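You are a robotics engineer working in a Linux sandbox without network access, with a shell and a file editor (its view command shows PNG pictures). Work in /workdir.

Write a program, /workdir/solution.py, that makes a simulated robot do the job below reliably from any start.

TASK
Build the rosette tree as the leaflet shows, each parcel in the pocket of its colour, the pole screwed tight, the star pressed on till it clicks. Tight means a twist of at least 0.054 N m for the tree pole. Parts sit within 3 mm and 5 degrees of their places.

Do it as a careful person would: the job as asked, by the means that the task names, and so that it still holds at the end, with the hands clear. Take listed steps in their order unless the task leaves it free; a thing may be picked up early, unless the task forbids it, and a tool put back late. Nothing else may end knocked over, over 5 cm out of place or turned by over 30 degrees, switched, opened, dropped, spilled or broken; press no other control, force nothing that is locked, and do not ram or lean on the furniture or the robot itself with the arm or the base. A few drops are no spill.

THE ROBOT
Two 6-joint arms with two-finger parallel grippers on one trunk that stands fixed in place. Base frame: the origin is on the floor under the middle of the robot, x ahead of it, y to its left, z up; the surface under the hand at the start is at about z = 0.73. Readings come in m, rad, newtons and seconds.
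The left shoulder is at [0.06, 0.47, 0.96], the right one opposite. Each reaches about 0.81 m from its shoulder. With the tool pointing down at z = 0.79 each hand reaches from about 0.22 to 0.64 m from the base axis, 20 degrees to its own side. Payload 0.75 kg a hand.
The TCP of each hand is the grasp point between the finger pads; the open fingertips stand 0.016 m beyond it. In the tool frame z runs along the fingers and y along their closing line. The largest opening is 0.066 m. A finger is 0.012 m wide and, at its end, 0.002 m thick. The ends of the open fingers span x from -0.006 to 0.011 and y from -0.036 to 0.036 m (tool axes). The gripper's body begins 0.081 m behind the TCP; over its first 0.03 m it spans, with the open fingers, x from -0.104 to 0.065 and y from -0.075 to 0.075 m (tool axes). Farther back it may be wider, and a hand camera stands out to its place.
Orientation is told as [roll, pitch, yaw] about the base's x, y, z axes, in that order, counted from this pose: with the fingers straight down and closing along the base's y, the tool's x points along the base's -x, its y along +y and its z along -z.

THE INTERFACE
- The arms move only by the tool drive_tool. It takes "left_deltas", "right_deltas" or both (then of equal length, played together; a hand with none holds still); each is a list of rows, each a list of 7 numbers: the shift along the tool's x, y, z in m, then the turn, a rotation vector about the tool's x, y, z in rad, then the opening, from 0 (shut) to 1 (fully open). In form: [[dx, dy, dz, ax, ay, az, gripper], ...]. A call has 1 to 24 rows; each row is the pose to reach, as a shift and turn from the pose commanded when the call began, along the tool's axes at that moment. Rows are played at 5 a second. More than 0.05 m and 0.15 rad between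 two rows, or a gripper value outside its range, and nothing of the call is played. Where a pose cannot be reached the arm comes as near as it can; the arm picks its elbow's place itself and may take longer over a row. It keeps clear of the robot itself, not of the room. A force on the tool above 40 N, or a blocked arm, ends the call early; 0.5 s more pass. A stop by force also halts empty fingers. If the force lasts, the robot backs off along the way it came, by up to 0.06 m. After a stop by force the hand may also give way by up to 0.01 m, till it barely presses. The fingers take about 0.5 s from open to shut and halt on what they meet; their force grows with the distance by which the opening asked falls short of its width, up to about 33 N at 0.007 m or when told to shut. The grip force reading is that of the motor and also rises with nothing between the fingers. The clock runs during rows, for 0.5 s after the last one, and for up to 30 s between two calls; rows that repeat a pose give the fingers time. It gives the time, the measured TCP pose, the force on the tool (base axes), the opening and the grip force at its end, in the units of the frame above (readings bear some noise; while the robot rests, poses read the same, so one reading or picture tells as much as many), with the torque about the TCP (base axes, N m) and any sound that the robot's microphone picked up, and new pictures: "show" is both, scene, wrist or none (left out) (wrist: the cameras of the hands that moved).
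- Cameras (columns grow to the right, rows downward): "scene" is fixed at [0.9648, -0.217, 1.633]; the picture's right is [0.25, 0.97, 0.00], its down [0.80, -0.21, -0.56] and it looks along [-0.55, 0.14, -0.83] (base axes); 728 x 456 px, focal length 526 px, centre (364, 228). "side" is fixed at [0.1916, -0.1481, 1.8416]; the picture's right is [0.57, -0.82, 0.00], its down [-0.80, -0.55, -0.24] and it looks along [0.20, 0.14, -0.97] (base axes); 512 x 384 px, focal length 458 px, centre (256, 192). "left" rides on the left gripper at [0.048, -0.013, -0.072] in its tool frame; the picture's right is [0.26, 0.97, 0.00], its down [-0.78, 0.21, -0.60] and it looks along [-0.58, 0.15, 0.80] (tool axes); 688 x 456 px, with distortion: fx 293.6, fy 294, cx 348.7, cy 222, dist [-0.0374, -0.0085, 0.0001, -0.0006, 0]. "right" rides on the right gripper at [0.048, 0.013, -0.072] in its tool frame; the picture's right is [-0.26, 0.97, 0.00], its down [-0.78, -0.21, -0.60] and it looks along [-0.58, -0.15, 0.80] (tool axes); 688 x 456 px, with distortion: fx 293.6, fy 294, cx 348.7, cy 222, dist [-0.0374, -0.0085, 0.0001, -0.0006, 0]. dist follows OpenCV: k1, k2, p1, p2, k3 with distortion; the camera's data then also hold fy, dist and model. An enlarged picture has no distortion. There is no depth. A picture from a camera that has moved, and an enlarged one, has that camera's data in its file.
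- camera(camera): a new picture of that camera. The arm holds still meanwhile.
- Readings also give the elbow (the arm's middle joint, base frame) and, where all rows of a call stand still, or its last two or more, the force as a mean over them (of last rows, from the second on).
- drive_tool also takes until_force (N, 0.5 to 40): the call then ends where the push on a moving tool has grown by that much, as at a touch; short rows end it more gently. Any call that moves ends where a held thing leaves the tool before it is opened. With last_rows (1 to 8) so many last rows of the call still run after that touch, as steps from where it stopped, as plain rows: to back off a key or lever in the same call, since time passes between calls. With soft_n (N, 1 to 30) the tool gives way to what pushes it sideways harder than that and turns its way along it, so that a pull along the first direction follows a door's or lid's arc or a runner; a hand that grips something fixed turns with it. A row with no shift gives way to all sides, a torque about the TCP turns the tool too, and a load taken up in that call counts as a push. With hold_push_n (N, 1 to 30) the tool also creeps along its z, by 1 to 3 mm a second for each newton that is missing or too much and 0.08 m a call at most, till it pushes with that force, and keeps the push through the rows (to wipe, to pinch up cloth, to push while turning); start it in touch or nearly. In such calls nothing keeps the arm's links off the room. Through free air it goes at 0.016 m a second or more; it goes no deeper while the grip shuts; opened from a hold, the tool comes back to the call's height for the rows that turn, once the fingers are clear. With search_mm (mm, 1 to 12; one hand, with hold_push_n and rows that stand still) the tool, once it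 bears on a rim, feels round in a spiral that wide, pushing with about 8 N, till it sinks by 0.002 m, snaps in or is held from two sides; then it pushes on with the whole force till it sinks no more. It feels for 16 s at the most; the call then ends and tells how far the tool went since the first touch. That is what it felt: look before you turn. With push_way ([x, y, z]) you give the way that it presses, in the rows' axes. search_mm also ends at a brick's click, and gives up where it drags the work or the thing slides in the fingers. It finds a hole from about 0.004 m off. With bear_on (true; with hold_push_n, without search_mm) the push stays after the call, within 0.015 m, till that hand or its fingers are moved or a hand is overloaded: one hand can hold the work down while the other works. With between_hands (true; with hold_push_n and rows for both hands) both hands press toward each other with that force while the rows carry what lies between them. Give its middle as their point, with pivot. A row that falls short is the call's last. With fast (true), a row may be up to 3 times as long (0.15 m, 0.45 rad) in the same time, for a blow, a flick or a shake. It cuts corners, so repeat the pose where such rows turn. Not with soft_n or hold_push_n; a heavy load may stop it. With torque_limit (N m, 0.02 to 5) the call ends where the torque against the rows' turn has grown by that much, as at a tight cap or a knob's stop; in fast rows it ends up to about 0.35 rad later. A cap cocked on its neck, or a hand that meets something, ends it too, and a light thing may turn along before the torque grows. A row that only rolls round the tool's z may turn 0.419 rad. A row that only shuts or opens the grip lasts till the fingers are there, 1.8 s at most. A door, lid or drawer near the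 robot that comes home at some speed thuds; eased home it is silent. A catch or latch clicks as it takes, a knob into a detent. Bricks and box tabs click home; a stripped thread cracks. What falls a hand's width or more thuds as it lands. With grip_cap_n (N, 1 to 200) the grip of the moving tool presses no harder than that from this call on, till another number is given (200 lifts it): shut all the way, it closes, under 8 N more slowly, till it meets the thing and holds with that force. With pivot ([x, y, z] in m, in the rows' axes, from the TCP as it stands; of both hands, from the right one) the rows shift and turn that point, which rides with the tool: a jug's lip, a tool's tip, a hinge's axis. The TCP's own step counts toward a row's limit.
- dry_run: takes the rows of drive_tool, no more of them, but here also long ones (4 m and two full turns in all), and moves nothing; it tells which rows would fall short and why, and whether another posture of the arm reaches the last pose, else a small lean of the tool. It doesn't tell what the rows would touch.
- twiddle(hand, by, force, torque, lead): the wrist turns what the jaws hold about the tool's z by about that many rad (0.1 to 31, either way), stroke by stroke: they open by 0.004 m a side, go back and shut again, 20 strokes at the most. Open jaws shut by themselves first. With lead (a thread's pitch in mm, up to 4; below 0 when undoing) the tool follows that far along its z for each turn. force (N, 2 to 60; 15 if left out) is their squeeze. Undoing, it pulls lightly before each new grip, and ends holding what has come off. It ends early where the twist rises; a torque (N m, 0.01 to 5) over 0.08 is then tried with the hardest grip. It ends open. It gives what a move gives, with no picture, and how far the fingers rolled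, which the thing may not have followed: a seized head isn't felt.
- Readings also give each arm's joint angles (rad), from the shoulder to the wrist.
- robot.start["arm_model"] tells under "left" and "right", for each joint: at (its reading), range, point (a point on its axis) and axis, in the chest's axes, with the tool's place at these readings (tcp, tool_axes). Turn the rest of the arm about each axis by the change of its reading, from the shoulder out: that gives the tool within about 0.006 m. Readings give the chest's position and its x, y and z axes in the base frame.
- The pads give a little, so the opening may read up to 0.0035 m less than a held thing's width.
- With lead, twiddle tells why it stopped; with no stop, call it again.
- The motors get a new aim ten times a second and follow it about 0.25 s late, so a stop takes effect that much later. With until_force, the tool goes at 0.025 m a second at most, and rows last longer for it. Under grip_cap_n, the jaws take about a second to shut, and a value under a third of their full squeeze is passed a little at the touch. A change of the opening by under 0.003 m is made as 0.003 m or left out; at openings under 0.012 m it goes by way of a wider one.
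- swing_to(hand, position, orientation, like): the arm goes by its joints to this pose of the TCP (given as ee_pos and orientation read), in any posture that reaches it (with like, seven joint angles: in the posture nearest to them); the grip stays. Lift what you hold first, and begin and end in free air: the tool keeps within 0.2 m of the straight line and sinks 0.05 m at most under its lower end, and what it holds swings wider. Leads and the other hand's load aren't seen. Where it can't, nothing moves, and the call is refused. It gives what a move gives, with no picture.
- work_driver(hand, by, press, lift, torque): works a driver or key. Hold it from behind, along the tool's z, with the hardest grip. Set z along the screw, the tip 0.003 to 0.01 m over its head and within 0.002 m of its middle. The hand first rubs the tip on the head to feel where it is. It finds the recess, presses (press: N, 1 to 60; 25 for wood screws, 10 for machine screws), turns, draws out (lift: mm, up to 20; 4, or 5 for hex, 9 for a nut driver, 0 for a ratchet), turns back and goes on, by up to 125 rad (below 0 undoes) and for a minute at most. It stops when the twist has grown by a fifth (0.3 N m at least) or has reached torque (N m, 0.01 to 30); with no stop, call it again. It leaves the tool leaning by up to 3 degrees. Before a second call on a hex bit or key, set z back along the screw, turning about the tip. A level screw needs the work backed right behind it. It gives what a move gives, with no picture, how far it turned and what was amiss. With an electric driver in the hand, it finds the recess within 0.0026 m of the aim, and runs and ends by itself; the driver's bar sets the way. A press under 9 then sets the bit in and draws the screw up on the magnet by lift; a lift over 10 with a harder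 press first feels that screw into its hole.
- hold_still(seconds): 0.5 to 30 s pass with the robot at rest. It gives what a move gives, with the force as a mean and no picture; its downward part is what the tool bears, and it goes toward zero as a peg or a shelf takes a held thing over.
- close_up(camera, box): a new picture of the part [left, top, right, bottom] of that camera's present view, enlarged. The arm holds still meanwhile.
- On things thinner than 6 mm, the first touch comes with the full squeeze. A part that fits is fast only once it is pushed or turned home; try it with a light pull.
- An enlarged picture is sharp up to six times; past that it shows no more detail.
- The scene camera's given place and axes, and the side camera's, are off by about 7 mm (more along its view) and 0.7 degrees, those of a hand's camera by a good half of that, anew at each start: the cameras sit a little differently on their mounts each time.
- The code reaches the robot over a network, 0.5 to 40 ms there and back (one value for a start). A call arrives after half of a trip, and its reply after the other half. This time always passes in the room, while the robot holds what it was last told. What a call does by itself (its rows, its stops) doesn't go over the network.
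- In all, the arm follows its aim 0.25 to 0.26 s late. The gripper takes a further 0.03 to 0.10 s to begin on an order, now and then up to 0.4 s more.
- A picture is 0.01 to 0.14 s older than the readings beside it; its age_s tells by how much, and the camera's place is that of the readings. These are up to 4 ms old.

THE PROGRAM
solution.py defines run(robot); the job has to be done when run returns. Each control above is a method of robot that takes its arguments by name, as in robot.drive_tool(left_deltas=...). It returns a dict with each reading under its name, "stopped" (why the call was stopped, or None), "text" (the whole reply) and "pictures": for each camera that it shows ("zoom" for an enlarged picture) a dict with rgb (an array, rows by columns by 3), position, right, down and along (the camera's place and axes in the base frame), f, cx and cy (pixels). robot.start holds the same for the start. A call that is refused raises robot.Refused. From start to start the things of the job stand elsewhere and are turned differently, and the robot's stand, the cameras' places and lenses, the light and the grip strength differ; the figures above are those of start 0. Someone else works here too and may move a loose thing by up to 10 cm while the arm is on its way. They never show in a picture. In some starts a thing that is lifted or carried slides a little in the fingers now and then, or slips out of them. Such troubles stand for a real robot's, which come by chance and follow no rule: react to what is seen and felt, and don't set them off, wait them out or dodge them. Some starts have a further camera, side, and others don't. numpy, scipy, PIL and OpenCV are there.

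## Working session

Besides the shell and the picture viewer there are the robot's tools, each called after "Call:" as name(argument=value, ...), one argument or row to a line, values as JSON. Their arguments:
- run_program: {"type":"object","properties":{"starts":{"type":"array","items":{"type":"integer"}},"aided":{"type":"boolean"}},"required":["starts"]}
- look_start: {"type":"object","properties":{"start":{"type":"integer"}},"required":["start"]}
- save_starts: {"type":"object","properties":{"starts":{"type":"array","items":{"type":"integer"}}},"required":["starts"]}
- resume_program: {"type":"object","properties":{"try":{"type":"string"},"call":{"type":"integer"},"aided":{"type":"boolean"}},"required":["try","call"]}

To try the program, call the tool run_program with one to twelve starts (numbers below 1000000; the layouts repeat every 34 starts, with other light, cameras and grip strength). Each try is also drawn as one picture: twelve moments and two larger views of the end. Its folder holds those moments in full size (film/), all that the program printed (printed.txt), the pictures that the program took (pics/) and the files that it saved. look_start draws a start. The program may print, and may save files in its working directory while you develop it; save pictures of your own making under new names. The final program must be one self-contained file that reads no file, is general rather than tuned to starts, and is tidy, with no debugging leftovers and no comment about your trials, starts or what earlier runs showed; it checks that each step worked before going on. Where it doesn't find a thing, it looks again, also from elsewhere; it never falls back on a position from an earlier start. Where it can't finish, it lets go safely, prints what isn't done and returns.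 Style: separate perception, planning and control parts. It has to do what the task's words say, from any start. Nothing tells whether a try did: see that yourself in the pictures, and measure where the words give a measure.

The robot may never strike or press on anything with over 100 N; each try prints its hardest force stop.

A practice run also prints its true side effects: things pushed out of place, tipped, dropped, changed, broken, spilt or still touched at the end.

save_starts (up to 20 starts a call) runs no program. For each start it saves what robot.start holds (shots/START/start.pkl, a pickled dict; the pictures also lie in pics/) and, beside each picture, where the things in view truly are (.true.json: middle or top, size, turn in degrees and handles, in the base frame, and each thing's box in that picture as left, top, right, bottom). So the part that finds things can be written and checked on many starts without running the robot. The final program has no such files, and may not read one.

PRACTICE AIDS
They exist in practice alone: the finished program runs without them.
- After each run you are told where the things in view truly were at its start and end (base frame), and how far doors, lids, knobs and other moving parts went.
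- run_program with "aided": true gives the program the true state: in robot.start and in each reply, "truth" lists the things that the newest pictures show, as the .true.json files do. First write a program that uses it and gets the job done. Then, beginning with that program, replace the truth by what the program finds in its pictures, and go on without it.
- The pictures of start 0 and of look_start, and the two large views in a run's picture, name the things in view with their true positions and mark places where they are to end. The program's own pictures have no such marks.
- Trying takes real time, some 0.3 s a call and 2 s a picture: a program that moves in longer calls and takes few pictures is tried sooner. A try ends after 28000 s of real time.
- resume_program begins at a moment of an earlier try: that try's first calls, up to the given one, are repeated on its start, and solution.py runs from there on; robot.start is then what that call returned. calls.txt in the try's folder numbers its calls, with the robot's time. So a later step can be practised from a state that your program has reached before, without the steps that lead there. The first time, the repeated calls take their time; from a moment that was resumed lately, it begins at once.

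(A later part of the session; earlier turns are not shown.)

View /workdir/tmp/a.png

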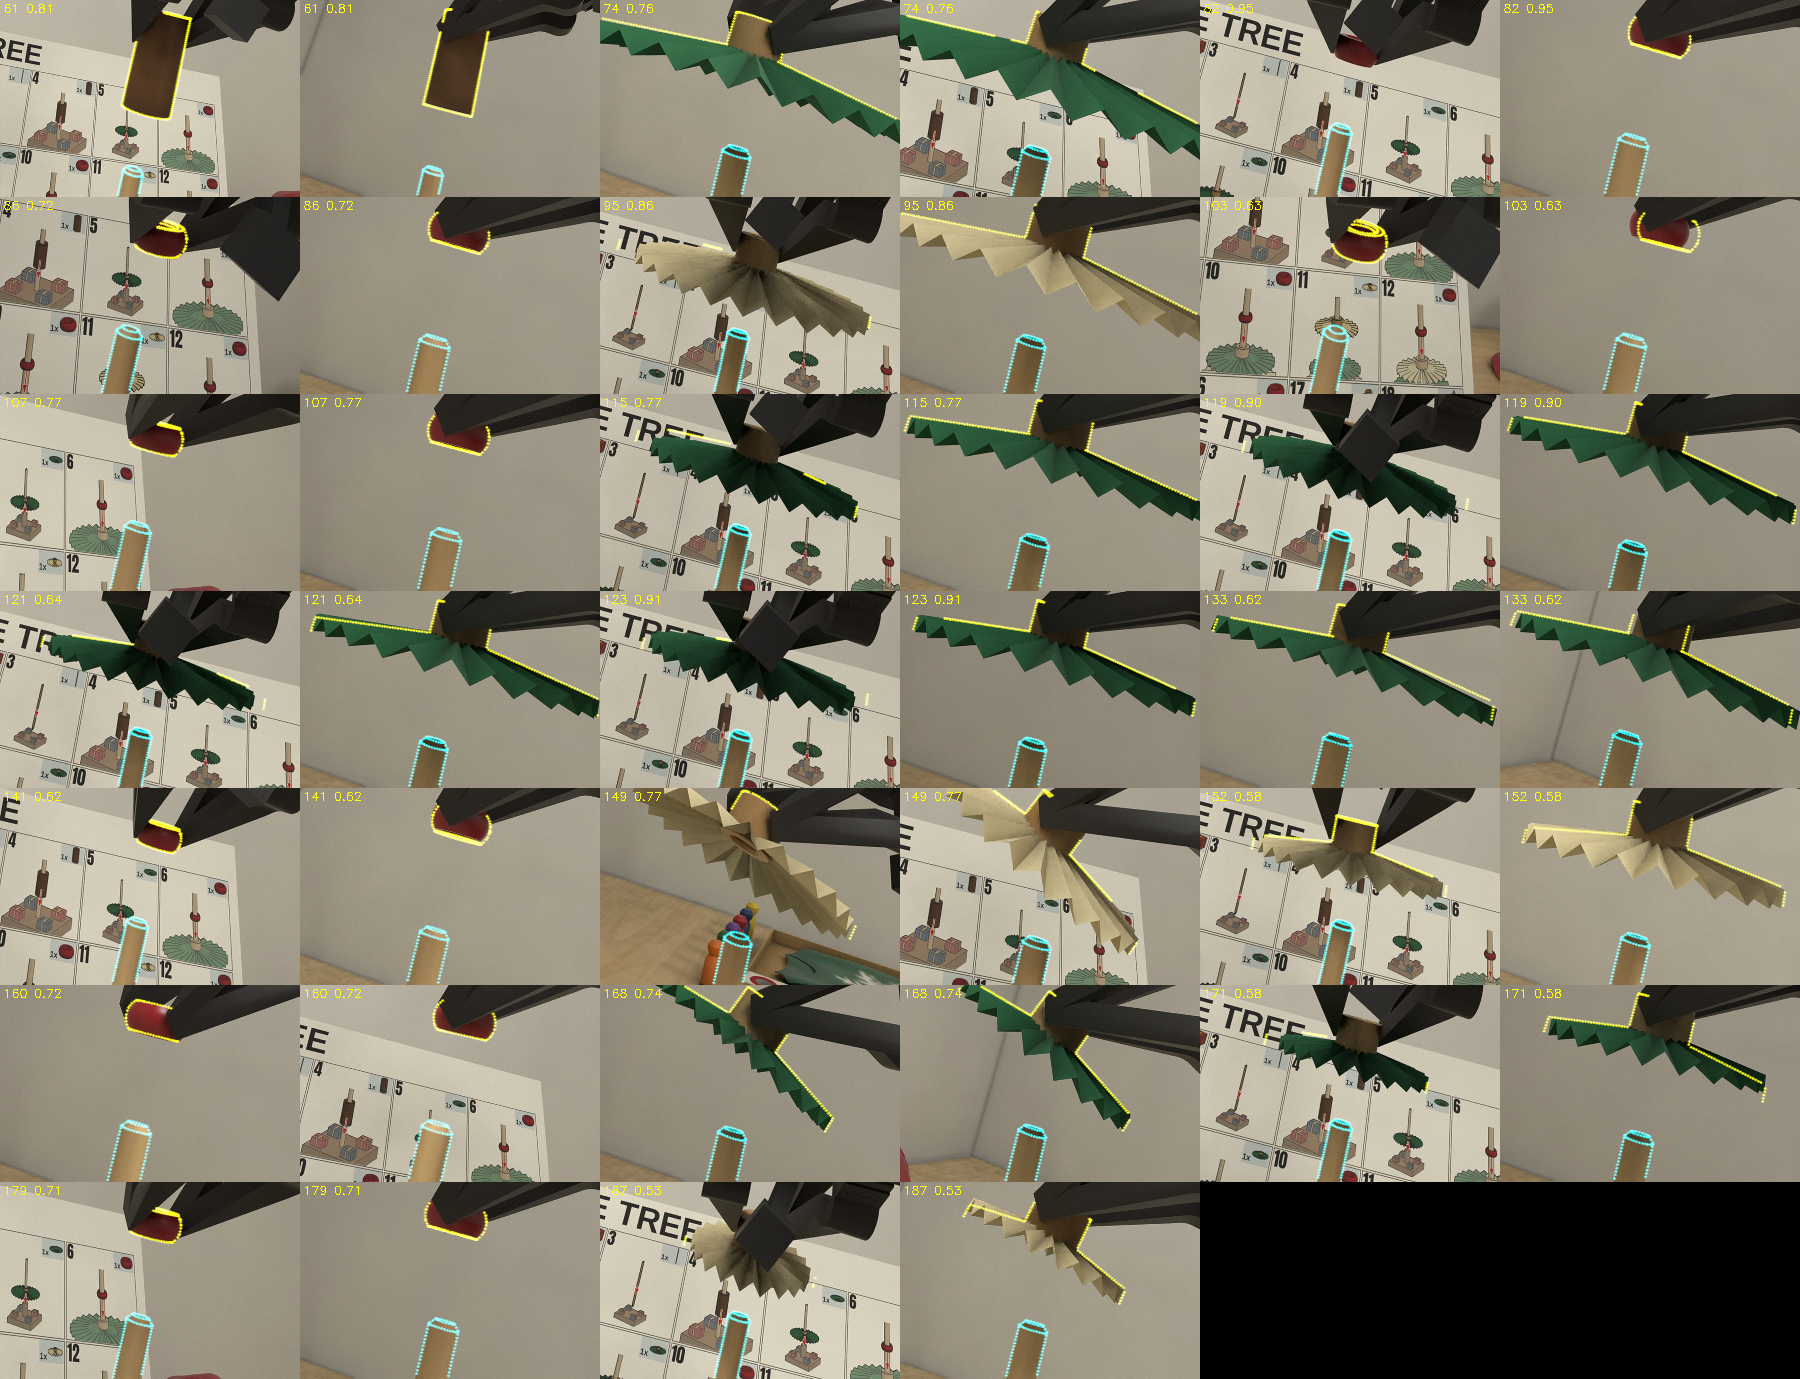

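```bash
cd /workdir && wc -l src/*.py && cat src/47_gauge.py
```

```text
    16 src/00_header.py
   147 src/10_geometry.py
   174 src/15_shapes.py
   242 src/20_control.py
   146 src/30_views.py
   134 src/35_fit.py
   105 src/40_map.py
   236 src/42_parts.py
   159 src/45_finder.py
    85 src/47_gauge.py
   120 src/50_plan.py
    65 src/52_sights.py
   177 src/55_choose.py
   167 src/60_crew.py
   395 src/65_build.py
  2368 total
# =============================================================================================
# Perception: measuring things from close by
# =============================================================================================

def sight_axes(view, point):
    """The line of sight to a point, and the level and the rising direction square to it."""
    ray = unit(point - view.pose.p)
    side = unit(np.cross(UP, ray))
    return np.array([ray, side, np.cross(ray, side)])


def gauge(solid, views, pose, spread, reach, screens=()):
    """Fits a solid to close views, seeking it across the first line of sight and then along it."""
    ray, side, rise = sight_axes(views[0], pose.apply(solid.middle))
    steep = ray[2] < -0.35
    axes = np.array([side, np.cross(side, UP) if steep else rise])
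    fits = [Fit(solid, views, pose, spread, screens=screens).refine()]
    for radius in (reach, 0.003):
        fit = Fit(solid, views[:1], pose, spread, screens=screens).search(radius, radius / 8, axes).refine()
        if len(views) > 1:
            fit = Fit(solid, views, fit.pose, spread, screens=screens).search(0.006, 0.0007, np.array([ray, side])).refine()
        fits.append(fit)
    return max(fits, key=lambda fit: fit.support)


def gauge_lying(part, views, rivals, reach, screens):
    """Fits a part where it is believed to lie, and tries some rival poses if that is not convincing."""
    fit = gauge(part.solid, views, part.pose, part.spread, reach, screens)
    if fit.support > part.sure + 0.2:
        return fit
    rival = best_fit(part.solid, views, rivals, 1.4 * reach, screens)
    return clearly_better(fit, gauge(part.solid, views, rival.pose, rival.spread, 0.004, screens), 0.06)


def anchor(view, solid, pose, tilt, screens):
    """Corrects a view by a solid whose pose is taken as known, so that views from afar agree; gives the correction."""
    fit = gauge(solid, [view], pose, [0.004] * 3 + [tilt] * 3, 0.014, screens)
    if fit.support < 0.45:
        raise Trouble("the watching hand does not find its bearings")
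    change = pose @ fit.pose.inverse()
    view.move(change)
    return change


def gauge_pivoting(attempt, pose, tool, shifts, free=True):
    """Fits a thing between the fingers, `free` to have tipped; `attempt` makes a fit from a pose and its spread."""
    closing, pads = tool.R[:, 1], tool.apply(PADS)
    spread = np.zeros((6, 6))
    spread[:3, :3], spread[3:, 3:] = shifts, free * (0.1 ** 2 * np.outer(closing, closing) + 0.03 ** 2 * np.eye(3))
    fit = attempt(pose, spread + 1e-8 * np.eye(6))
    if fit.support > 0.7 or not free:
        return fit
    rivals = [attempt(pose.turned(rot_exp(angle * closing), pads), fit.spread) for angle in (-0.6, -0.4, -0.2, 0.2, 0.4, 0.6)]
    return clearly_better(fit, max(rivals, key=lambda rival: rival.support), 0.12)


def gauge_held(part, view, pose, screens):
    """Fits a part in the hand whose camera took the view. It may have slid, but hardly come nearer."""
    ray, side, _ = sight_axes(view, view.tool.p)
    shifts = 0.003 ** 2 * np.outer(UP, UP) + 0.0007 ** 2 * (np.eye(3) - np.outer(ray, ray))

    def attempt(start, spread):
        return Fit(part.gripped, [view], start, spread, screens=screens).search(0.005, 0.0006, np.array([side, UP])).refine()
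    return gauge_pivoting(attempt, pose, view.tool, shifts, part.shows_tilt)


def gauge_shown(solid, views, pose, hand, screens):
    """Fits a solid in the other hand, which hides part of it wherever the two are found to be."""
    def attempt(start, spread):
        return gauge(solid.joined((shape, start.inverse() @ tool) for shape, tool in hand), views, start, spread, 0.008, screens)
    return gauge_pivoting(attempt, pose, hand[0][1], 0.004 ** 2 * np.eye(3))


def gauge_gap(view, base, screens):
    """How high the pole's foot stands over the base: the uppermost edge that crosses the pole's front."""
    _, side, _ = sight_axes(view, base.p)
    angles = np.linspace(-0.9, 0.9, 25)[:, None]
    arc = base.p + 0.005 * (np.cos(angles) * np.cross(UP, side) + np.sin(angles) * side)
    arc = arc[in_sight(view, arc - 0.001 * UP, screens)]
    if len(arc) < 5:
        raise Trouble("the pole's foot is hidden")
    heights = np.arange(-0.001, 0.009, 0.0001)
    colours = np.log(sample(view.blurred(1), view.project(arc + heights[:, None, None] * base.R[:, 2])) + 6).mean(1)
    edges = np.linalg.norm(colours[4:] - colours[:-4], axis=1)
    return heights[2:-2][edges > 0.12].max(initial=0.0) - 0.0002
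```

```bash
cd /workdir && cat src/65_build.py
```

```text
# =============================================================================================
# Control: building the tree
# =============================================================================================

class Builder(Crew):
    """Puts the parts in their places.

    attempts:   how often the held part may still be brought to its seat before it is taken anew
    brought:    the part that was last brought to its seat and is not yet known to be there
    unfastened: the pole or the star that is set on but not yet fast, with its run
    rescues:    how many parts may still be shifted ahead of time
    """

    SETBACKS, STEPS, ATTEMPTS = 16, 240, 5

    def __init__(self, robot):
        super().__init__(robot)
        self.attempts, self.brought, self.unfastened, self.rescues = 0, None, None, 4

    # ----- checks

    def check_base(self, view, screens):
        scene = self.scene
        fit = gauge(BASE, [view], scene.base, [0.002] * 3 + [0.004, 0.004, 0.02], 0.007, scene.others(None) + screens)
        if fit.support < 0.35:
            raise Trouble("the base is not where it was seen")
        scene.move_base(fit.pose)

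    def check_seated(self, part, views, seat):
        """Counts a part as placed if pictures show it in its seat."""
        part.pose, part.spread = seat, [0.002, 0.002, 0.002, 0.05, 0.05, 0.1]
        self.check_lying(part, views, 0.006)
        tilted = part.kind == "parcel" and angle_between(part.pose.R[:, 2], seat.R[:, 2]) > 0.08
        if tilted or abs(part.pose.p[2] - seat.p[2]) > (0.004 if part.kind == "parcel" else 0.0065):
            part.pose = part.pose if part.kind == "parcel" else None
            raise Trouble(f"the {part.name} does not sit in its place")
        part.pose, part.placed, self.brought = Pose(seat.R, self.scene.seat(part).p), True, None

    def inspect(self, solid, pose, radius, screens):
        """Close pictures of a solid from two sides, by whichever arm can take them."""
        middle = pose.apply(solid.middle)
        for arm in self.arms.values():
            with contextlib.suppress(Trouble):
                self.park(self.planner.other(arm))
                arm.grip(FULL_OPENING)
                stops = vantages(arm, self.planner.room(arm), poses_facing(arm, middle), None, [(solid, pose)], screens)
                return self.watch(arm, stops, middle, radius)
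        raise Trouble("no arm finds a place to look from")

    def post_watcher(self, run, tools, targets, screens=()):
        """The two postures, the lower one last, in which the free hand sees some targets and is clear of a run."""
        watcher = self.planner.other(run.arm)
        watcher.grip(FULL_OPENING)
        room = self.planner.room(watcher, [shape for q in run.joints for shape in arm_blocks(run.arm, q)])
        stops = vantages(watcher, room, tools, None, targets, [*self.scene.others(self.scene.pole), *run.arm.hand, *screens])
        return sorted(stops, key=lambda q: -watcher.links.forward(q).p[2])

    def adopt(self, arm, seen):
        """Takes over the held part's tilt as the other hand saw it; gives the shift from that hand's world into this one's."""
        held = arm.pose @ arm.hold
        held = held.turned(seen.R @ held.R.T, arm.pose.apply(PADS))
        arm.hold = arm.pose.inverse() @ held
        return held.apply(arm.part.tip) - seen.apply(arm.part.tip)

    # ----- the parcels

    def seat_parcel(self, arm, run):
        """Measures the parcel against its pocket and lowers it in."""
        scene, part = self.scene, arm.part
        pocket = scene.base.inverse() @ run.poses[3] @ arm.hold

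        def tool(height):
            return scene.base @ pocket.shifted((POCKET_DEPTH + height) * UP) @ arm.hold.inverse()

        def check_upright():
            if angle_between((arm.pose @ arm.hold).R[:, 2], UP) > 0.1:
                raise Trouble(f"the {part.name} has tipped in the hand")

        self.travel(arm, run.joints[0])
        self.check_held(arm)
        check_upright()
        arm.line(tool(0.007), pace=0.6)
        self.check_base(self.check_held(arm, 0.045), [(part.solid, arm.pose @ arm.hold)])
        tip = arm.hold.apply(part.tip)
        arm.home_in(tool(0.002), tip)
        for height in (-0.0005, -0.003, -0.006):
            arm.nudge(tool(height), tip, free=False)
        self.check_held(arm)
        if (scene.base.inverse() @ arm.pose @ arm.hold).apply(part.tip)[2] > -0.0035:
            raise Trouble(f"the {part.name} does not go into its pocket")
        view = self.let_go(arm, run.opening, run.poses[-1].p - run.poses[-2].p)
        self.check_seated(part, [view], scene.base @ pocket)

    # ----- the pole

    def watch_foot(self, run):
        """Has the free hand look at the pole's foot from two sides and stay there; gives the pictures."""
        base, watcher = self.scene.base, self.planner.other(run.arm)
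        stops = self.post_watcher(run, poses_facing(watcher, base.p + 0.01 * UP), [(POLE_HEEL, base)])
        return self.watch(watcher, stops, base.p + 0.02 * UP, 0.05)

    def check_hanging_pole(self, arm, run):
        """Has the free hand measure the held pole against the base; gives the place of its foot in the base's frame."""
        scene, foot = self.scene, Pose(None, -POLE_LENGTH * UP)
        arm.relax()
        views = self.watch_foot(run)
        for view in views:
            anchor(view, BASE, scene.base, 0.015, [*scene.others(None), (POLE, arm.pose @ arm.hold)])
        screens = [*scene.others(None), (BASE, scene.base)]
        fit = gauge(POLE_FOOT, views, arm.pose @ arm.hold @ foot, [0.004] * 3 + [0.05, 0.05, 0.001], 0.012, screens)
        if fit.support < 0.5:
            raise Trouble("the pole's foot is not in sight")
        shift = self.adopt(arm, fit.pose @ foot.inverse())
        arm.hold = arm.pose.inverse() @ (arm.pose @ arm.hold).shifted(-shift[2] * UP)
        scene.move_base(scene.base.shifted(shift * [1, 1, 0]))
        return (scene.base.inverse() @ arm.pose @ arm.hold @ foot).p

    def pole_gap(self, watcher):
        """How high the foot of the pole stands over the base."""
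        scene = self.scene
        view = watcher.look(scene.base.p + 0.02 * UP, 0.05)
        anchor(view, BASE, scene.base, 0.015, scene.others(None))
        return gauge_gap(view, scene.base, scene.others(scene.pole) + view.screens)

    def seat_pole(self, arm, run):
        """Sets the pole's stud into the base while the other hand watches, and screws it tight."""
        scene, pole = self.scene, arm.part
        upright = scene.base.inverse() @ run.poses[1] @ arm.hold

        def tool(gap):
            return scene.base @ upright.shifted(gap * UP) @ arm.hold.inverse()

        self.travel(arm, run.joints[0])
        with contextlib.suppress(Askew):
            self.check_held(arm)
        arm.line(tool(STUD_LENGTH + 0.012), pace=0.6)
        self.check_hanging_pole(arm, run)
        tip = arm.hold.apply(pole.tip)
        arm.line(tool(STUD_LENGTH + 0.007), pace=0.6)
        arm.home_in(tool(STUD_LENGTH + 0.002), tip, tolerance=0.0005)
        for depth in (0.0005, 0.0025, 0.0045):
            arm.nudge(tool(STUD_LENGTH - depth), tip, free=False)
        x, y, gap = self.check_hanging_pole(arm, run)
        if gap > STUD_LENGTH - 0.002 or math.hypot(x, y) > 0.002:
            raise Trouble("the pole's stud does not go into the base")
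        run.poses[1] = tool(0)
        pole.pose, arm.part, self.unfastened = scene.seat(pole), None, (pole, run)
        self.screw(arm, run)

    def screw(self, arm, run):
        """Turns the pole stroke by stroke until it is down and twice resists well over the twist that is asked."""
        scene, pole = self.scene, self.scene.pole
        angle = (len(run.poses) - 2) * 2 * np.pi / pole.turns
        grasp, gap, turned_when_down, resisted = scene.base.inverse() @ run.poses[1], np.inf, 0.0, 0

        def turn(goal, sink=0.0, **options):
            """Takes the hand round the pole, to an angle from where the strokes begin."""
            start = arm.pose
            by = goal - rot_log(start.R @ (scene.base @ grasp).R.T)[2]
            shares = np.linspace(0, 1, int(abs(by) / 0.12) + 2)[1:]
            arm.through([start.turned(rot_z(by * share), scene.base.p).shifted(-UP * sink * share) for share in shares], **options)

        for _ in range(int(50 / angle)):
            if arm.opening:
                arm.home_in(scene.base @ grasp, lead=0 * UP, tolerance=0.001)
                arm.grip(0, rows=5, grip_cap_n=pole.squeeze if gap > 0.0015 else HARDEST_GRIP)
            if arm.width < 0.003:
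                pole.pose = self.unfastened = None
                raise Missing("the pole does not stand in the base")
            try:
                turn(-angle, 0.001, torque_limit=SAFE_TWIST)
                resisted = 0
            except Resisted:
                resisted += 1
            arm.relax()
            arm.grip(run.opening)
            gap = self.pole_gap(self.planner.other(arm))
            turned_when_down += angle * (gap < 0.0006)
            if gap < 0.0006 and (resisted >= 2 or turned_when_down > 10):
                pole.placed, self.unfastened = True, None
                return arm.line(backed_off(arm.pose), pace=0.6)
            turn(0)
        raise Trouble("the pole does not come tight")

    # ----- what goes onto the pole

    def gauge_from_aside(self, arm, views):
        """The pose of the held part in pictures of the other hand."""
        part = arm.part
        fit = gauge_shown(part.shown, views, arm.pose @ arm.hold, arm.hand, self.scene.others(part))
        if fit.support < 0.9 * part.sure:
            raise Askew(f"the {part.name} does not sit well in the hand")
        return fit.pose

    def thread(self, arm, run):
        """Sets the held part on the pole's top while the other hand watches, and guides it down to its seat."""
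        scene, part, top, watcher = self.scene, arm.part, self.scene.pole.pose, self.planner.other(arm)
        axes = (run.poses[3] @ arm.hold).R
        arm.sounds.clear()

        def tool(depth):
            return Pose(axes, top.apply(-depth * UP - part.tip)) @ arm.hold.inverse()

        def check_upright(pose):
            if angle_between(pose.R[:, 2], top.R[:, 2]) > 0.16:
                raise Trouble(f"the {part.name} has tipped in the hand")

        self.travel(arm, arm.links.inverse(tool(-0.028), run.joints[0]))
        with contextlib.suppress(Askew):
            self.check_held(arm)
        held = arm.pose @ arm.hold
        frame = top.p + (part.solid.quads[..., 2].max() - part.tip[2]) / 2 * UP, 0.035 + part.height / 2
        tools = poses_facing(watcher, held.apply(part.tip), (1.1, 1.22, 1.34))
        stops = self.post_watcher(run, tools, [(POLE_TOP, top), (part.solid, held)], [(part.solid, held)])
        views = self.watch(watcher, stops, *frame)
        corrections = [anchor(view, POLE_TOP, top, 0.01, [*scene.others(scene.pole), (part.solid, held)]) for view in views]
        shift = self.adopt(arm, self.gauge_from_aside(arm, views))
        check_upright(arm.pose @ arm.hold)

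        top, tip = top.shifted(shift), arm.hold.apply(part.tip)
        arm.line(tool(-0.009), pace=0.6)
        arm.home_in(tool(-0.002), tip)
        for depth in (0.0005, 0.003, 0.006):
            arm.nudge(tool(depth), tip, free=False)
        arm.relax()
        view = watcher.look(*frame)
        view.move(Pose(None, shift) @ corrections[-1])
        seen = self.gauge_from_aside(arm, [view])
        self.adopt(arm, seen)
        check_upright(seen)
        x, y, z = top.inverse().apply(seen.apply(part.tip))
        if z > -0.003 or math.hypot(x, y) > 0.004:
            raise Trouble(f"the {part.name} does not go onto the pole")

        seat = Pose(axes, scene.seat(part).p + shift)
        arm.line(tool(top.p[2] - seat.apply(part.tip)[2] - 0.0025), pace=0.5)
        view = self.let_go(arm, run.opening, run.poses[-1].p - run.poses[-2].p)
        if part.kind != "star":
            return self.check_seated(part, [view], seat)
        part.pose, self.unfastened = seat, (part, run)
        self.park(watcher)
        self.press_star(arm, part)

    def check_star(self, arm, star):
        """Measures the star on the pole from where the hand stands."""
        view = arm.look(star.pose.p + 0.02 * UP, star.sight)
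        fit = gauge(STAR, [view], star.pose, [0.001, 0.001, 0.003, 0.05, 0.05, 0.1], 0.005, self.scene.others(star))
        star.pose = fit.pose if fit.support > 0.4 else None
        if not star.pose:
            self.unfastened = None
            raise Missing("the star is not on the pole")

    def press_star(self, arm, star):
        """Bears on the star's shoulders, harder and harder, until it clicks."""
        def clicked():
            return any("snap" in sound or "click" in sound for sound in arm.sounds)

        start = arm.pose
        self.check_star(arm, star)
        pads = [0.0105 * np.sign(-start.R[2, 0]), 0.001, 0.004]
        tool = Pose(start.R, star.pose.apply(0.0365 * UP) - start.R @ pads)
        arm.line(start.shifted(0.04 * UP), pace=0.6)
        arm.grip(0.022)
        arm.line(tool.shifted(0.02 * UP), pace=0.6)
        arm.home_in(tool.shifted(0.002 * UP), lead=0.006 * UP)
        arm.nudge(tool.shifted(-0.001 * UP), free=False)
        rest = arm.motor
        for force in range(2, 42, 2):
            if clicked() or arm.force[2] > 34:
                break
            arm.press(rest, force)
        arm.relax()
        arm.line(arm.pose.shifted(0.025 * UP), pace=0.6)
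        arm.line(backed_off(arm.pose), pace=0.6)
        arm.grip(FULL_OPENING)
        arm.line(start, pace=0.6)
        self.check_star(arm, star)
        if not clicked():
            raise Trouble("the star has not clicked")
        star.placed, self.unfastened = True, None

    # ----- the job

    def run_errand(self, errand):
        self.attempts = 0
        self.take(errand.part, errand.take)
        if errand.spot:
            return self.put_down(self.holder, errand.spot)
        self.attempts = self.ATTEMPTS * (2 if errand.part.kind == "pole" else 1)

    def deliver(self, arm):
        """Brings the held part to its seat."""
        part, self.attempts = arm.part, self.attempts - 1
        self.park(self.planner.other(arm))
        run = self.planner.put(arm, part, self.taken.grasp.firm, arm.hold)
        if not run:
            self.attempts = 0
            raise Trouble(f"the {part.name} cannot be brought on as it is held")
        self.brought = part
        {"parcel": self.seat_parcel, "pole": self.seat_pole}.get(part.kind, self.thread)(arm, run)

    def fasten(self, part, run):
        """Goes back to the pole or the star that is not fast yet."""
        arm = run.arm
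        self.park(self.planner.other(arm))
        arm.grip(run.opening)
        tool = backed_off(run.poses[1]) if part.kind == "pole" else run.poses[-1]
        self.travel(arm, arm.links.inverse(tool, run.joints[1]))
        if part.kind == "star":
            return self.press_star(arm, part)
        self.watch_foot(run)
        arm.line(run.poses[1], pace=0.6)
        self.screw(arm, run)

    def seek_in_seat(self):
        """Looks whether the part that was last brought has got to its seat after all."""
        part = self.brought
        if part and not part.pose and part.kind not in ("pole", "star"):
            with contextlib.suppress(Trouble):
                seat = self.scene.seat(part)
                self.check_seated(part, self.inspect(part.solid, seat, part.sight + 0.01, self.scene.others(part)), seat)

    def recover(self):
        """Gets the hands clear, and free unless they may try again; then seeks what is not known to be somewhere."""
        scene = self.scene
        for arm in self.arms.values():
            self.get_clear(arm)
        if self.holder and self.attempts:
            return
        if self.holder:
            self.brought = None
            self.put_down(self.holder)
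        self.seek_in_seat()
        if not all(part.pose for part in scene.parts):
            self.survey([part for part in scene.loose() if not self.unfastened or part is not self.unfastened[0]])
            self.rescues = max(self.rescues, 1)

    def step(self):
        """Does the next thing that has to be done."""
        scene = self.scene
        if not scene.base:
            self.first_survey()
            if not all(part.pose for part in scene.parts):
                raise Missing("not all parts have been found")
        elif self.unfastened:
            self.fasten(*self.unfastened)
        elif self.holder:
            self.deliver(self.holder)
        elif self.rescues:
            errand = self.planner.rescue()
            self.rescues = self.rescues - 1 if errand else 0
            if errand:
                self.run_errand(errand)
        elif errand := self.planner.next_errand():
            self.run_errand(errand)
        else:
            for part in scene.due():
                part.pose = None
            raise Missing(f"there is no way to bring the {part.name}")

    def build(self):
        """Works until all is placed or one part has met too many setbacks; gives the last trouble, if any is left."""
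        trouble, setbacks = None, collections.Counter()
        for _ in range(self.STEPS):
            left = len(self.scene.loose())
            if not left or setbacks[left] > self.SETBACKS:
                break
            try:
                if trouble and self.scene.base:
                    self.recover()
                else:
                    self.step()
                trouble = None
            except Trouble as new:
                trouble = new
                setbacks[left] += 1
        return trouble

    def finish(self):
        """Lays down what is still held and takes both hands away."""
        for arm in self.arms.values() if self.scene.base else ():
            with contextlib.suppress(Trouble):
                self.get_clear(arm)
                if arm.part:
                    self.put_down(arm)
            with contextlib.suppress(Trouble):
                self.park(arm)


def run(robot):
    builder = Builder(robot)
    trouble = builder.build()
    builder.finish()
    left = [part.name for part in builder.scene.loose()]
    print(f"Not done ({trouble}); not in place: {', '.join(left)}" if left else "The tree is built.")
```

```bash
cd /workdir && cat src/00_header.py src/10_geometry.py src/15_shapes.py
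```

```text
"""Builds the rosette tree: parcels, pole, trunk, rosettes with beads between them, and the star."""

import collections
import contextlib
import functools
import itertools
import math

import cv2
import numpy as np
from scipy.sparse.csgraph import dijkstra
from scipy.spatial.transform import Rotation

FULL_OPENING, HARDEST_GRIP = 0.066, 200
TABLE, MAT = 0.730, 0.739
SAFE_TWIST = 1.5 * 0.054
# =============================================================================================
# Geometry and kinematics
# =============================================================================================

UP = np.array([0.0, 0.0, 1.0])
TOOL_DOWN = np.diag([-1.0, 1.0, -1.0])


def unit(v):
    return v / np.linalg.norm(v, axis=-1, keepdims=True)


def wrap(angle, period=2 * np.pi):
    return (angle + period / 2) % period - period / 2


def rot_z(a):
    c, s = math.cos(a), math.sin(a)
    return np.array([[c, -s, 0.0], [s, c, 0.0], [0.0, 0.0, 1.0]])


def rot_y(a):
    c, s = math.cos(a), math.sin(a)
    return np.array([[c, 0.0, s], [0.0, 1.0, 0.0], [-s, 0.0, c]])


def rot_exp(vector):
    return cv2.Rodrigues(np.asarray(vector, float))[0]


def rot_log(matrix):
    return Rotation.from_matrix(matrix).as_rotvec()


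def rot_between(a, b):
    """The smallest rotation that takes the unit vector a to b."""
    axis = np.cross(a, b)
    sine = np.linalg.norm(axis)
    return np.eye(3) if sine < 1e-9 else rot_exp(axis / sine * math.atan2(sine, a @ b))


def angle_between(a, b):
    return math.atan2(np.linalg.norm(np.cross(a, b)), a @ b)


def level(heading):
    return np.array([math.cos(heading), math.sin(heading), 0.0])


def tool_axes(heading, lean):
    """Tool axes with a level closing line, the fingers leaning from straight down to `heading`."""
    return rot_z(heading) @ rot_y(-lean) @ TOOL_DOWN


class Pose:
    """A rigid transform with the rotation R and the position p."""

    def __init__(self, R=None, p=(0.0, 0.0, 0.0)):
        self.R = np.eye(3) if R is None else R
        self.p = np.array(p, float)

    def __matmul__(self, other):
        return Pose(self.R @ other.R, self.R @ other.p + self.p)

    def inverse(self):
        return Pose(self.R.T, -self.R.T @ self.p)

    def apply(self, points):
        return np.asarray(points) @ self.R.T + self.p

    def shifted(self, shift):
        return Pose(self.R, self.p + shift)

    def turned(self, rotation, centre):
        return Pose(rotation @ self.R, rotation @ (self.p - centre) + centre)

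    def gap(self, other):
        """Distance and angle to another pose."""
        cosine = (np.sum(self.R * other.R) - 1) / 2
        return np.linalg.norm(self.p - other.p), math.acos(min(1.0, max(-1.0, cosine)))

    def towards(self, other, part):
        turn = rot_exp(part * rot_log(self.R.T @ other.R))
        return Pose(self.R @ turn, self.p + part * (other.p - self.p))


class Linkage:
    """One arm's kinematics. Joints: waist, shoulder, elbow, forearm roll, wrist pitch, roll."""

    JOINTS = [0, 1, 3, 4, 5, 6]

    def __init__(self, model, chest):
        points = np.array(model["point"])[self.JOINTS]
        axes = np.array(model["axis"])[self.JOINTS]
        forearm, hand = points[4] - points[2], np.array(model["tcp"]) - points[4]
        self.signs = np.sign([axes[0, 2], 1, 1, axes[3] @ forearm, 1, axes[5] @ hand])
        at = self.from_readings(model["at"])
        self.shoulder = points[1] + np.round(chest, 2)
        self.upper = (rot_z(at[0]) @ rot_y(at[1])).T @ (points[2] - points[1]) * [1, 0, 1]
        self.forearm, self.hand = np.linalg.norm(forearm), np.linalg.norm(hand)
        self.limits = np.sort(np.array(model["range"])[self.JOINTS] * self.signs[:, None]) + [0.1, -0.1]
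        self.limits[1, 1] += 0.075

    def from_readings(self, angles):
        return np.array(angles)[self.JOINTS] * self.signs

    def to_readings(self, q):
        return np.insert(q * self.signs, 2, 0.0).tolist()

    def within_limits(self, q):
        return bool(((q > self.limits[:, 0]) & (q < self.limits[:, 1])).all())

    def chain(self, q):
        """Elbow, wrist, tool pose and the joints' axes."""
        waist = rot_z(q[0])
        fore = waist @ rot_y(q[1] + q[2])
        rolled = fore @ rot_z(q[3])
        R = rolled @ rot_y(q[4]) @ rot_z(q[5])
        elbow = self.shoulder + waist @ rot_y(q[1]) @ self.upper
        wrist = elbow + self.forearm * fore[:, 2]
        axes = np.array([UP, waist[:, 1], waist[:, 1], fore[:, 2], rolled[:, 1], R[:, 2]])
        return elbow, wrist, Pose(R, wrist + self.hand * R[:, 2]), axes

    def forward(self, q):
        return self.chain(q)[2]

    def jacobian(self, q):
        elbow, wrist, tool, axes = self.chain(q)
        origins = np.array([self.shoulder, self.shoulder, elbow, wrist, wrist, wrist])
        return np.vstack([np.cross(axes, tool.p - origins).T, axes.T])

    def inverse(self, pose, near=None):
        """Joint angles for a pose, with the wrist posture nearest to `near`; None if too far."""
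        x, y, z = pose.p - self.hand * pose.R[:, 2] - self.shoulder
        upper, crook = math.hypot(self.upper[0], self.upper[2]), math.atan2(*self.upper[::2])
        cosine = (x * x + y * y + z * z - upper ** 2 - self.forearm ** 2) / (2 * upper * self.forearm)
        if abs(cosine) >= 1:
            return None
        bend = math.acos(cosine)
        rise = math.atan2(self.forearm * math.sin(bend), upper + self.forearm * cosine)
        arm = [math.atan2(y, x), math.atan2(math.hypot(x, y), z) - rise - crook, bend + crook]
        rest = (rot_z(arm[0]) @ rot_y(arm[1] + arm[2])).T @ pose.R
        roll, pitch = math.atan2(rest[1, 2], rest[0, 2]), math.acos(min(1.0, max(-1.0, rest[2, 2])))
        if abs(wrap(roll - (0.0 if near is None else near[3]))) > np.pi / 2:
            roll, pitch = wrap(roll + np.pi), -pitch
        last = (rot_z(roll) @ rot_y(pitch)).T @ rest
        return np.array(arm + [roll, pitch, math.atan2(last[1, 0], last[0, 0])])
# =============================================================================================
# The shapes of the parts and of the hand
# =============================================================================================

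class Solid:
    """A surface of quadrilaterals that knows which of its edges a camera sees.

    Each loft is a stack of closed rings, listed so that the outside is on the right when one
    walks along the rings' own way (counter-clockwise) with the next ring overhead. It comes with
    one material per band; bands whose material is None only hide other things.
    """

    def __init__(self, *lofts):
        self.lofts, quads, materials, edges, sides = lofts, [], [], [], []
        for rings, bands in lofts:
            count, first = rings.shape[1], len(quads)
            for k, j in itertools.product(range(len(bands)), range(count)):
                here, after = first + k * count + j, (j + 1) % count
                quads.append([rings[k, j], rings[k, after], rings[k + 1, after], rings[k + 1, j]])
                materials.append(bands[k])
                edges.append([rings[k, after], rings[k + 1, after]])
                sides.append([here, here - j + after])
                if k:
                    edges.append([rings[k, j], rings[k, after]])
                    sides.append([here, here - count])
        self.quads, self.materials = np.array(quads), np.array(materials, object)
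        normals = np.cross(self.quads[:, 2] - self.quads[:, 0], self.quads[:, 3] - self.quads[:, 1])
        self.areas, self.normals = np.linalg.norm(normals, axis=1) / 2, unit(normals)
        drawn = np.array([m is not None for m in materials])[np.array(sides)].all(1)
        self.edges, self.sides = np.array(edges)[drawn], np.array(sides)[drawn]
        self.sharp = (self.normals[self.sides[:, 0]] * self.normals[self.sides[:, 1]]).sum(1) < 0.8

    @property
    def middle(self):
        return self.edges.mean((0, 1))

    def joined(self, others):
        """This solid together with others, each given with its pose in this one's frame."""
        return Solid(*self.lofts, *((pose.apply(rings), bands) for other, pose in others for rings, bands in other.lofts))

    def cloud(self, spacing):
        """Points all over the surface, about `spacing` apart."""
        points = []
        for a, b, c, d in self.quads:
            u, v = (np.linspace(0, 1, int(np.linalg.norm(spans, axis=1).max() / spacing) + 2)[:, None]
                    for spans in ([b - a, c - d], [d - a, c - b]))
            points.append(((a + u * (b - a)) * (1 - v[:, None]) + (d + u * (c - d)) * v[:, None]).reshape(-1, 3))
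        points = np.concatenate(points)
        return points[np.unique(np.round(points / spacing / 0.7), axis=0, return_index=True)[1]]

    def facing(self, eye):
        return ((eye - self.quads[:, 0]) * self.normals).sum(1) > 0

    def hides(self, points, eye):
        """Which points lie behind this solid, seen from `eye`."""
        front = self.facing(eye)
        quads, normals, rays = self.quads[front] - eye, self.normals[front], points - eye
        walls = np.cross(np.roll(quads, -1, axis=1), quads)
        within = (rays @ walls.reshape(-1, 3).T).reshape(len(points), len(quads), 4).min(2) >= -1e-14
        return (within & (rays @ normals.T < (quads[:, 0] * normals).sum(1) - 1.5e-4)).any(1)

    def outline(self, eye, spacing):
        """Points and directions along the creases and contours that are seen from `eye`."""
        front = self.facing(eye)[self.sides].sum(1)
        edges = self.edges[(front == 1) | (self.sharp & (front == 2))]
        spans = edges[:, 1] - edges[:, 0]
        ends = np.cumsum(np.linalg.norm(spans, axis=1))
        places = np.arange(spacing / 2, ends[-1], spacing)
        which = np.searchsorted(ends, places)
        along = unit(spans[which])
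        points = edges[which, 1] - along * (ends[which] - places)[:, None]
        seen = ~self.hides(points, eye)
        return points[seen], along[seen]


def ring(xy, z):
    return np.c_[xy, np.full(len(xy), z)]


def lathe(profile, bands, count=24):
    """A loft round the z axis through (radius, height) points in millimetres, from the foot up."""
    angles = np.arange(count) * 2 * np.pi / count
    circle = np.c_[np.cos(angles), np.sin(angles)] * 2 / (1 + math.cos(np.pi / count))
    return np.array([ring(r * circle, z) for r, z in profile]) / 1000, bands


def prism(polygon, profile, bands, centre=(0, 0)):
    """A loft of a polygon through (scale, height) points, in millimetres."""
    return np.array([ring(scale * np.array(polygon) + centre, z) for scale, z in profile]) / 1000, bands


SQUARE = [(0.5, -0.5), (0.5, 0.5), (-0.5, 0.5), (-0.5, -0.5)]
CROSS = [rot_z(k * np.pi / 2)[:2, :2] @ corner for k in range(4) for corner in [(13.1, -2.05), (13.1, 2.05), (2.05, 2.05)]]
BORE = [(6.5, 0), (5.55, -0.95)]
POCKETS = [(colour, np.array([0.036 * x, 0.036 * y, -0.008]))
           for colour, x, y in [("blue", 1, 1), ("blue", -1, -1), ("red", 1, -1), ("red", -1, 1)]]
BASE_HEIGHT, POCKET_DEPTH, POLE_LENGTH, STUD_LENGTH = 0.022, 0.008, 0.230, 0.0065

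# Each part's frame lies in the middle of its top; the star's at the mouth of its socket.
BEAD = Solid(lathe([(5.55, -9.05), (6.5, -10), (8.8, -10), (10.1, -8.5), (10.8, -6.7), (11, -5), (10.8, -3.3),
                    (10.1, -1.5), (8.8, 0)] + BORE + [(5.55, -9.05)], ["bore"] + ["red"] * 8 + ["bore"] * 2))
TRUNK = Solid(lathe([(0, -50), (13, -50), (13, -0.2), (12.8, 0)] + BORE + [(5.55, -49)], ["brown"] * 4 + ["bore"] * 2))
CUP = Solid(lathe([(0, -32), (14, -32), (14, 0), (6.3, 0), (6.3, -20)], ["wood"] * 3 + ["bore"]))
POLE = Solid(lathe([(0, -236.5), (3, -236.5), (3, -230), (5, -230), (5, -1.8), (3.2, 0), (0, 0)],
                   ["steel"] * 2 + ["wood"] * 4))
POLE_TOP = Solid(lathe([(5, -30), (5, -1.8), (3.2, 0), (0, 0)], ["wood"] * 3))
POLE_FOOT = Solid(lathe([(0, -6.5), (3, -6.5), (3, 0), (5, 0), (5, 60)], ["steel"] * 2 + ["wood"] * 2))
POLE_HEEL = Solid(lathe([(0, 0), (5, 0), (5, 5)], ["wood"] * 2))
PARCEL = Solid(prism(SQUARE, [(0, -24), (23, -24), (26, -22.45), (26, 0), (0, 0)], ["paper"] * 4),
               prism(CROSS, [(1, -21.5), (1, 0.2), (0, 0.2)], ["ribbon"] * 2))
POST = Solid(lathe([(0, -9), (4, -9), (4, 0), (0, 0)], ["wood"] * 3))
LEAFLET = Solid(prism([(0, -215), (4, -215), (4, 215), (0, 215)], [(1, 0), (1, 330), (0.9, 331)], ["paper"] * 2))


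def base_solid(size=120, pocket=27, hole=3.5):
    lofts = [prism(SQUARE, [(size, -8), (size, 0), (size - 1, 0)], ["brown"] * 2),
             lathe([(8, 0), (hole, 0), (hole, -8)], ["brown", "bore"])]
    for colour, floor in POCKETS:
        rings, bands = prism(SQUARE, [(size / 2, 0), (pocket, 0), (pocket, -8), (0, -8)],
                             ["brown", "brown", colour], 1000 * floor[:2])
        rings[0, :, :2] += np.sign(floor[:2]) * size / 4000 - floor[:2]
        lofts.append((rings, bands))
    return Solid(*lofts)


BASE = base_solid()


def rosette_solid(radius, foot, squash=1.0, pleats=None):
    """The hub, which a grip squashes along y, in the hull of the pleats, of which only the contour can count."""
    hull = [(0, -15), (radius, -foot), (radius, 0.1 - foot), (radius, 5.3 - foot), (radius - 0.1, 5.4 - foot), (11.1, -11.7)]
    rings, bands = lathe(hull + [(11, -11.6), (11, 0)] + BORE + [(5.55, -14)],
                         [None, None, pleats, None, pleats, None, "wood", "wood", "bore", "bore"])
    rings[5:, :, 1] *= squash
    return Solid((rings, bands))


def star_solid():
    angles = np.pi / 2 + np.arange(10) * np.pi / 5
    points = np.c_[np.cos(angles), np.sin(angles)] * np.tile([25, 12.3], 5)[:, None]
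    rings, bands = prism(points, [(0, -4), (1, -4), (1, 4), (0, 4)], ["glitter"] * 3, (0, 27))
    socket = lathe([(5.3, 10), (5.3, 1), (6.3, 0), (9.7, 0), (9.7, 16), (0, 16)], ["bore"] * 2 + ["gold"] * 3)
    return Solid((rings[..., [2, 0, 1]], bands), socket)


STAR = star_solid()


PADS = np.array([0.004, 0.0, 0.012])


@functools.lru_cache(64)
def fingers(width):
    """Both fingers at an opening, in the tool's frame."""
    sections = [(-72, -20, 20, 7.5, 29), (-52, -29, 28, 6.8, 28), (-34, -22.5, 17, 5.0, 25), (16.3, -1.6, 8.3, 0, 1.6)]
    rings = np.array([ring([(x1, y0), (x1, y1), (x0, y1), (x0, y0)], z) for z, x0, x1, y0, y1 in sections])
    rings = np.r_[rings, rings[-1:] * 0 + rings[-1].mean(0)] / 1000 + [0, width / 2, 0]
    return Solid(*[(side + [0, 0.001, 0], [None] * 4) for side in (rings, rings[:, ::-1] * [1, -1, 1])])


def slab(outline, y0, y1):
    """A part of the hand: an outline in the tool's x and z, drawn out along y."""
    rings, bands = prism(outline, [(0, y0), (1, y0), (1, y1), (0, y1)], [None] * 3, np.zeros(2))
    rings[[0, -1], :, :2] = rings[1, :, :2].mean(0)
    return rings[..., [0, 2, 1]], bands


def hand_body(side):
    """The fingers' rail, the motor and wrist, the hand's camera, and the bracket opposite."""
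    camera = 13 if side == "right" else -13
    return Solid(slab([(-35, -72), (30, -72), (30, -102), (-35, -102)], -75, 75),
                 slab([(-35, -102), (35, -102), (35, -225), (-35, -225)], -40, 40),
                 slab([(43, -71), (65, -71), (65, -93), (30, -105), (30, -90)], camera - 14, camera + 14),
                 slab([(-35, -95), (-95, -88), (-104, -93), (-113, -115), (-80, -135), (-35, -125)], -35, 35))
```

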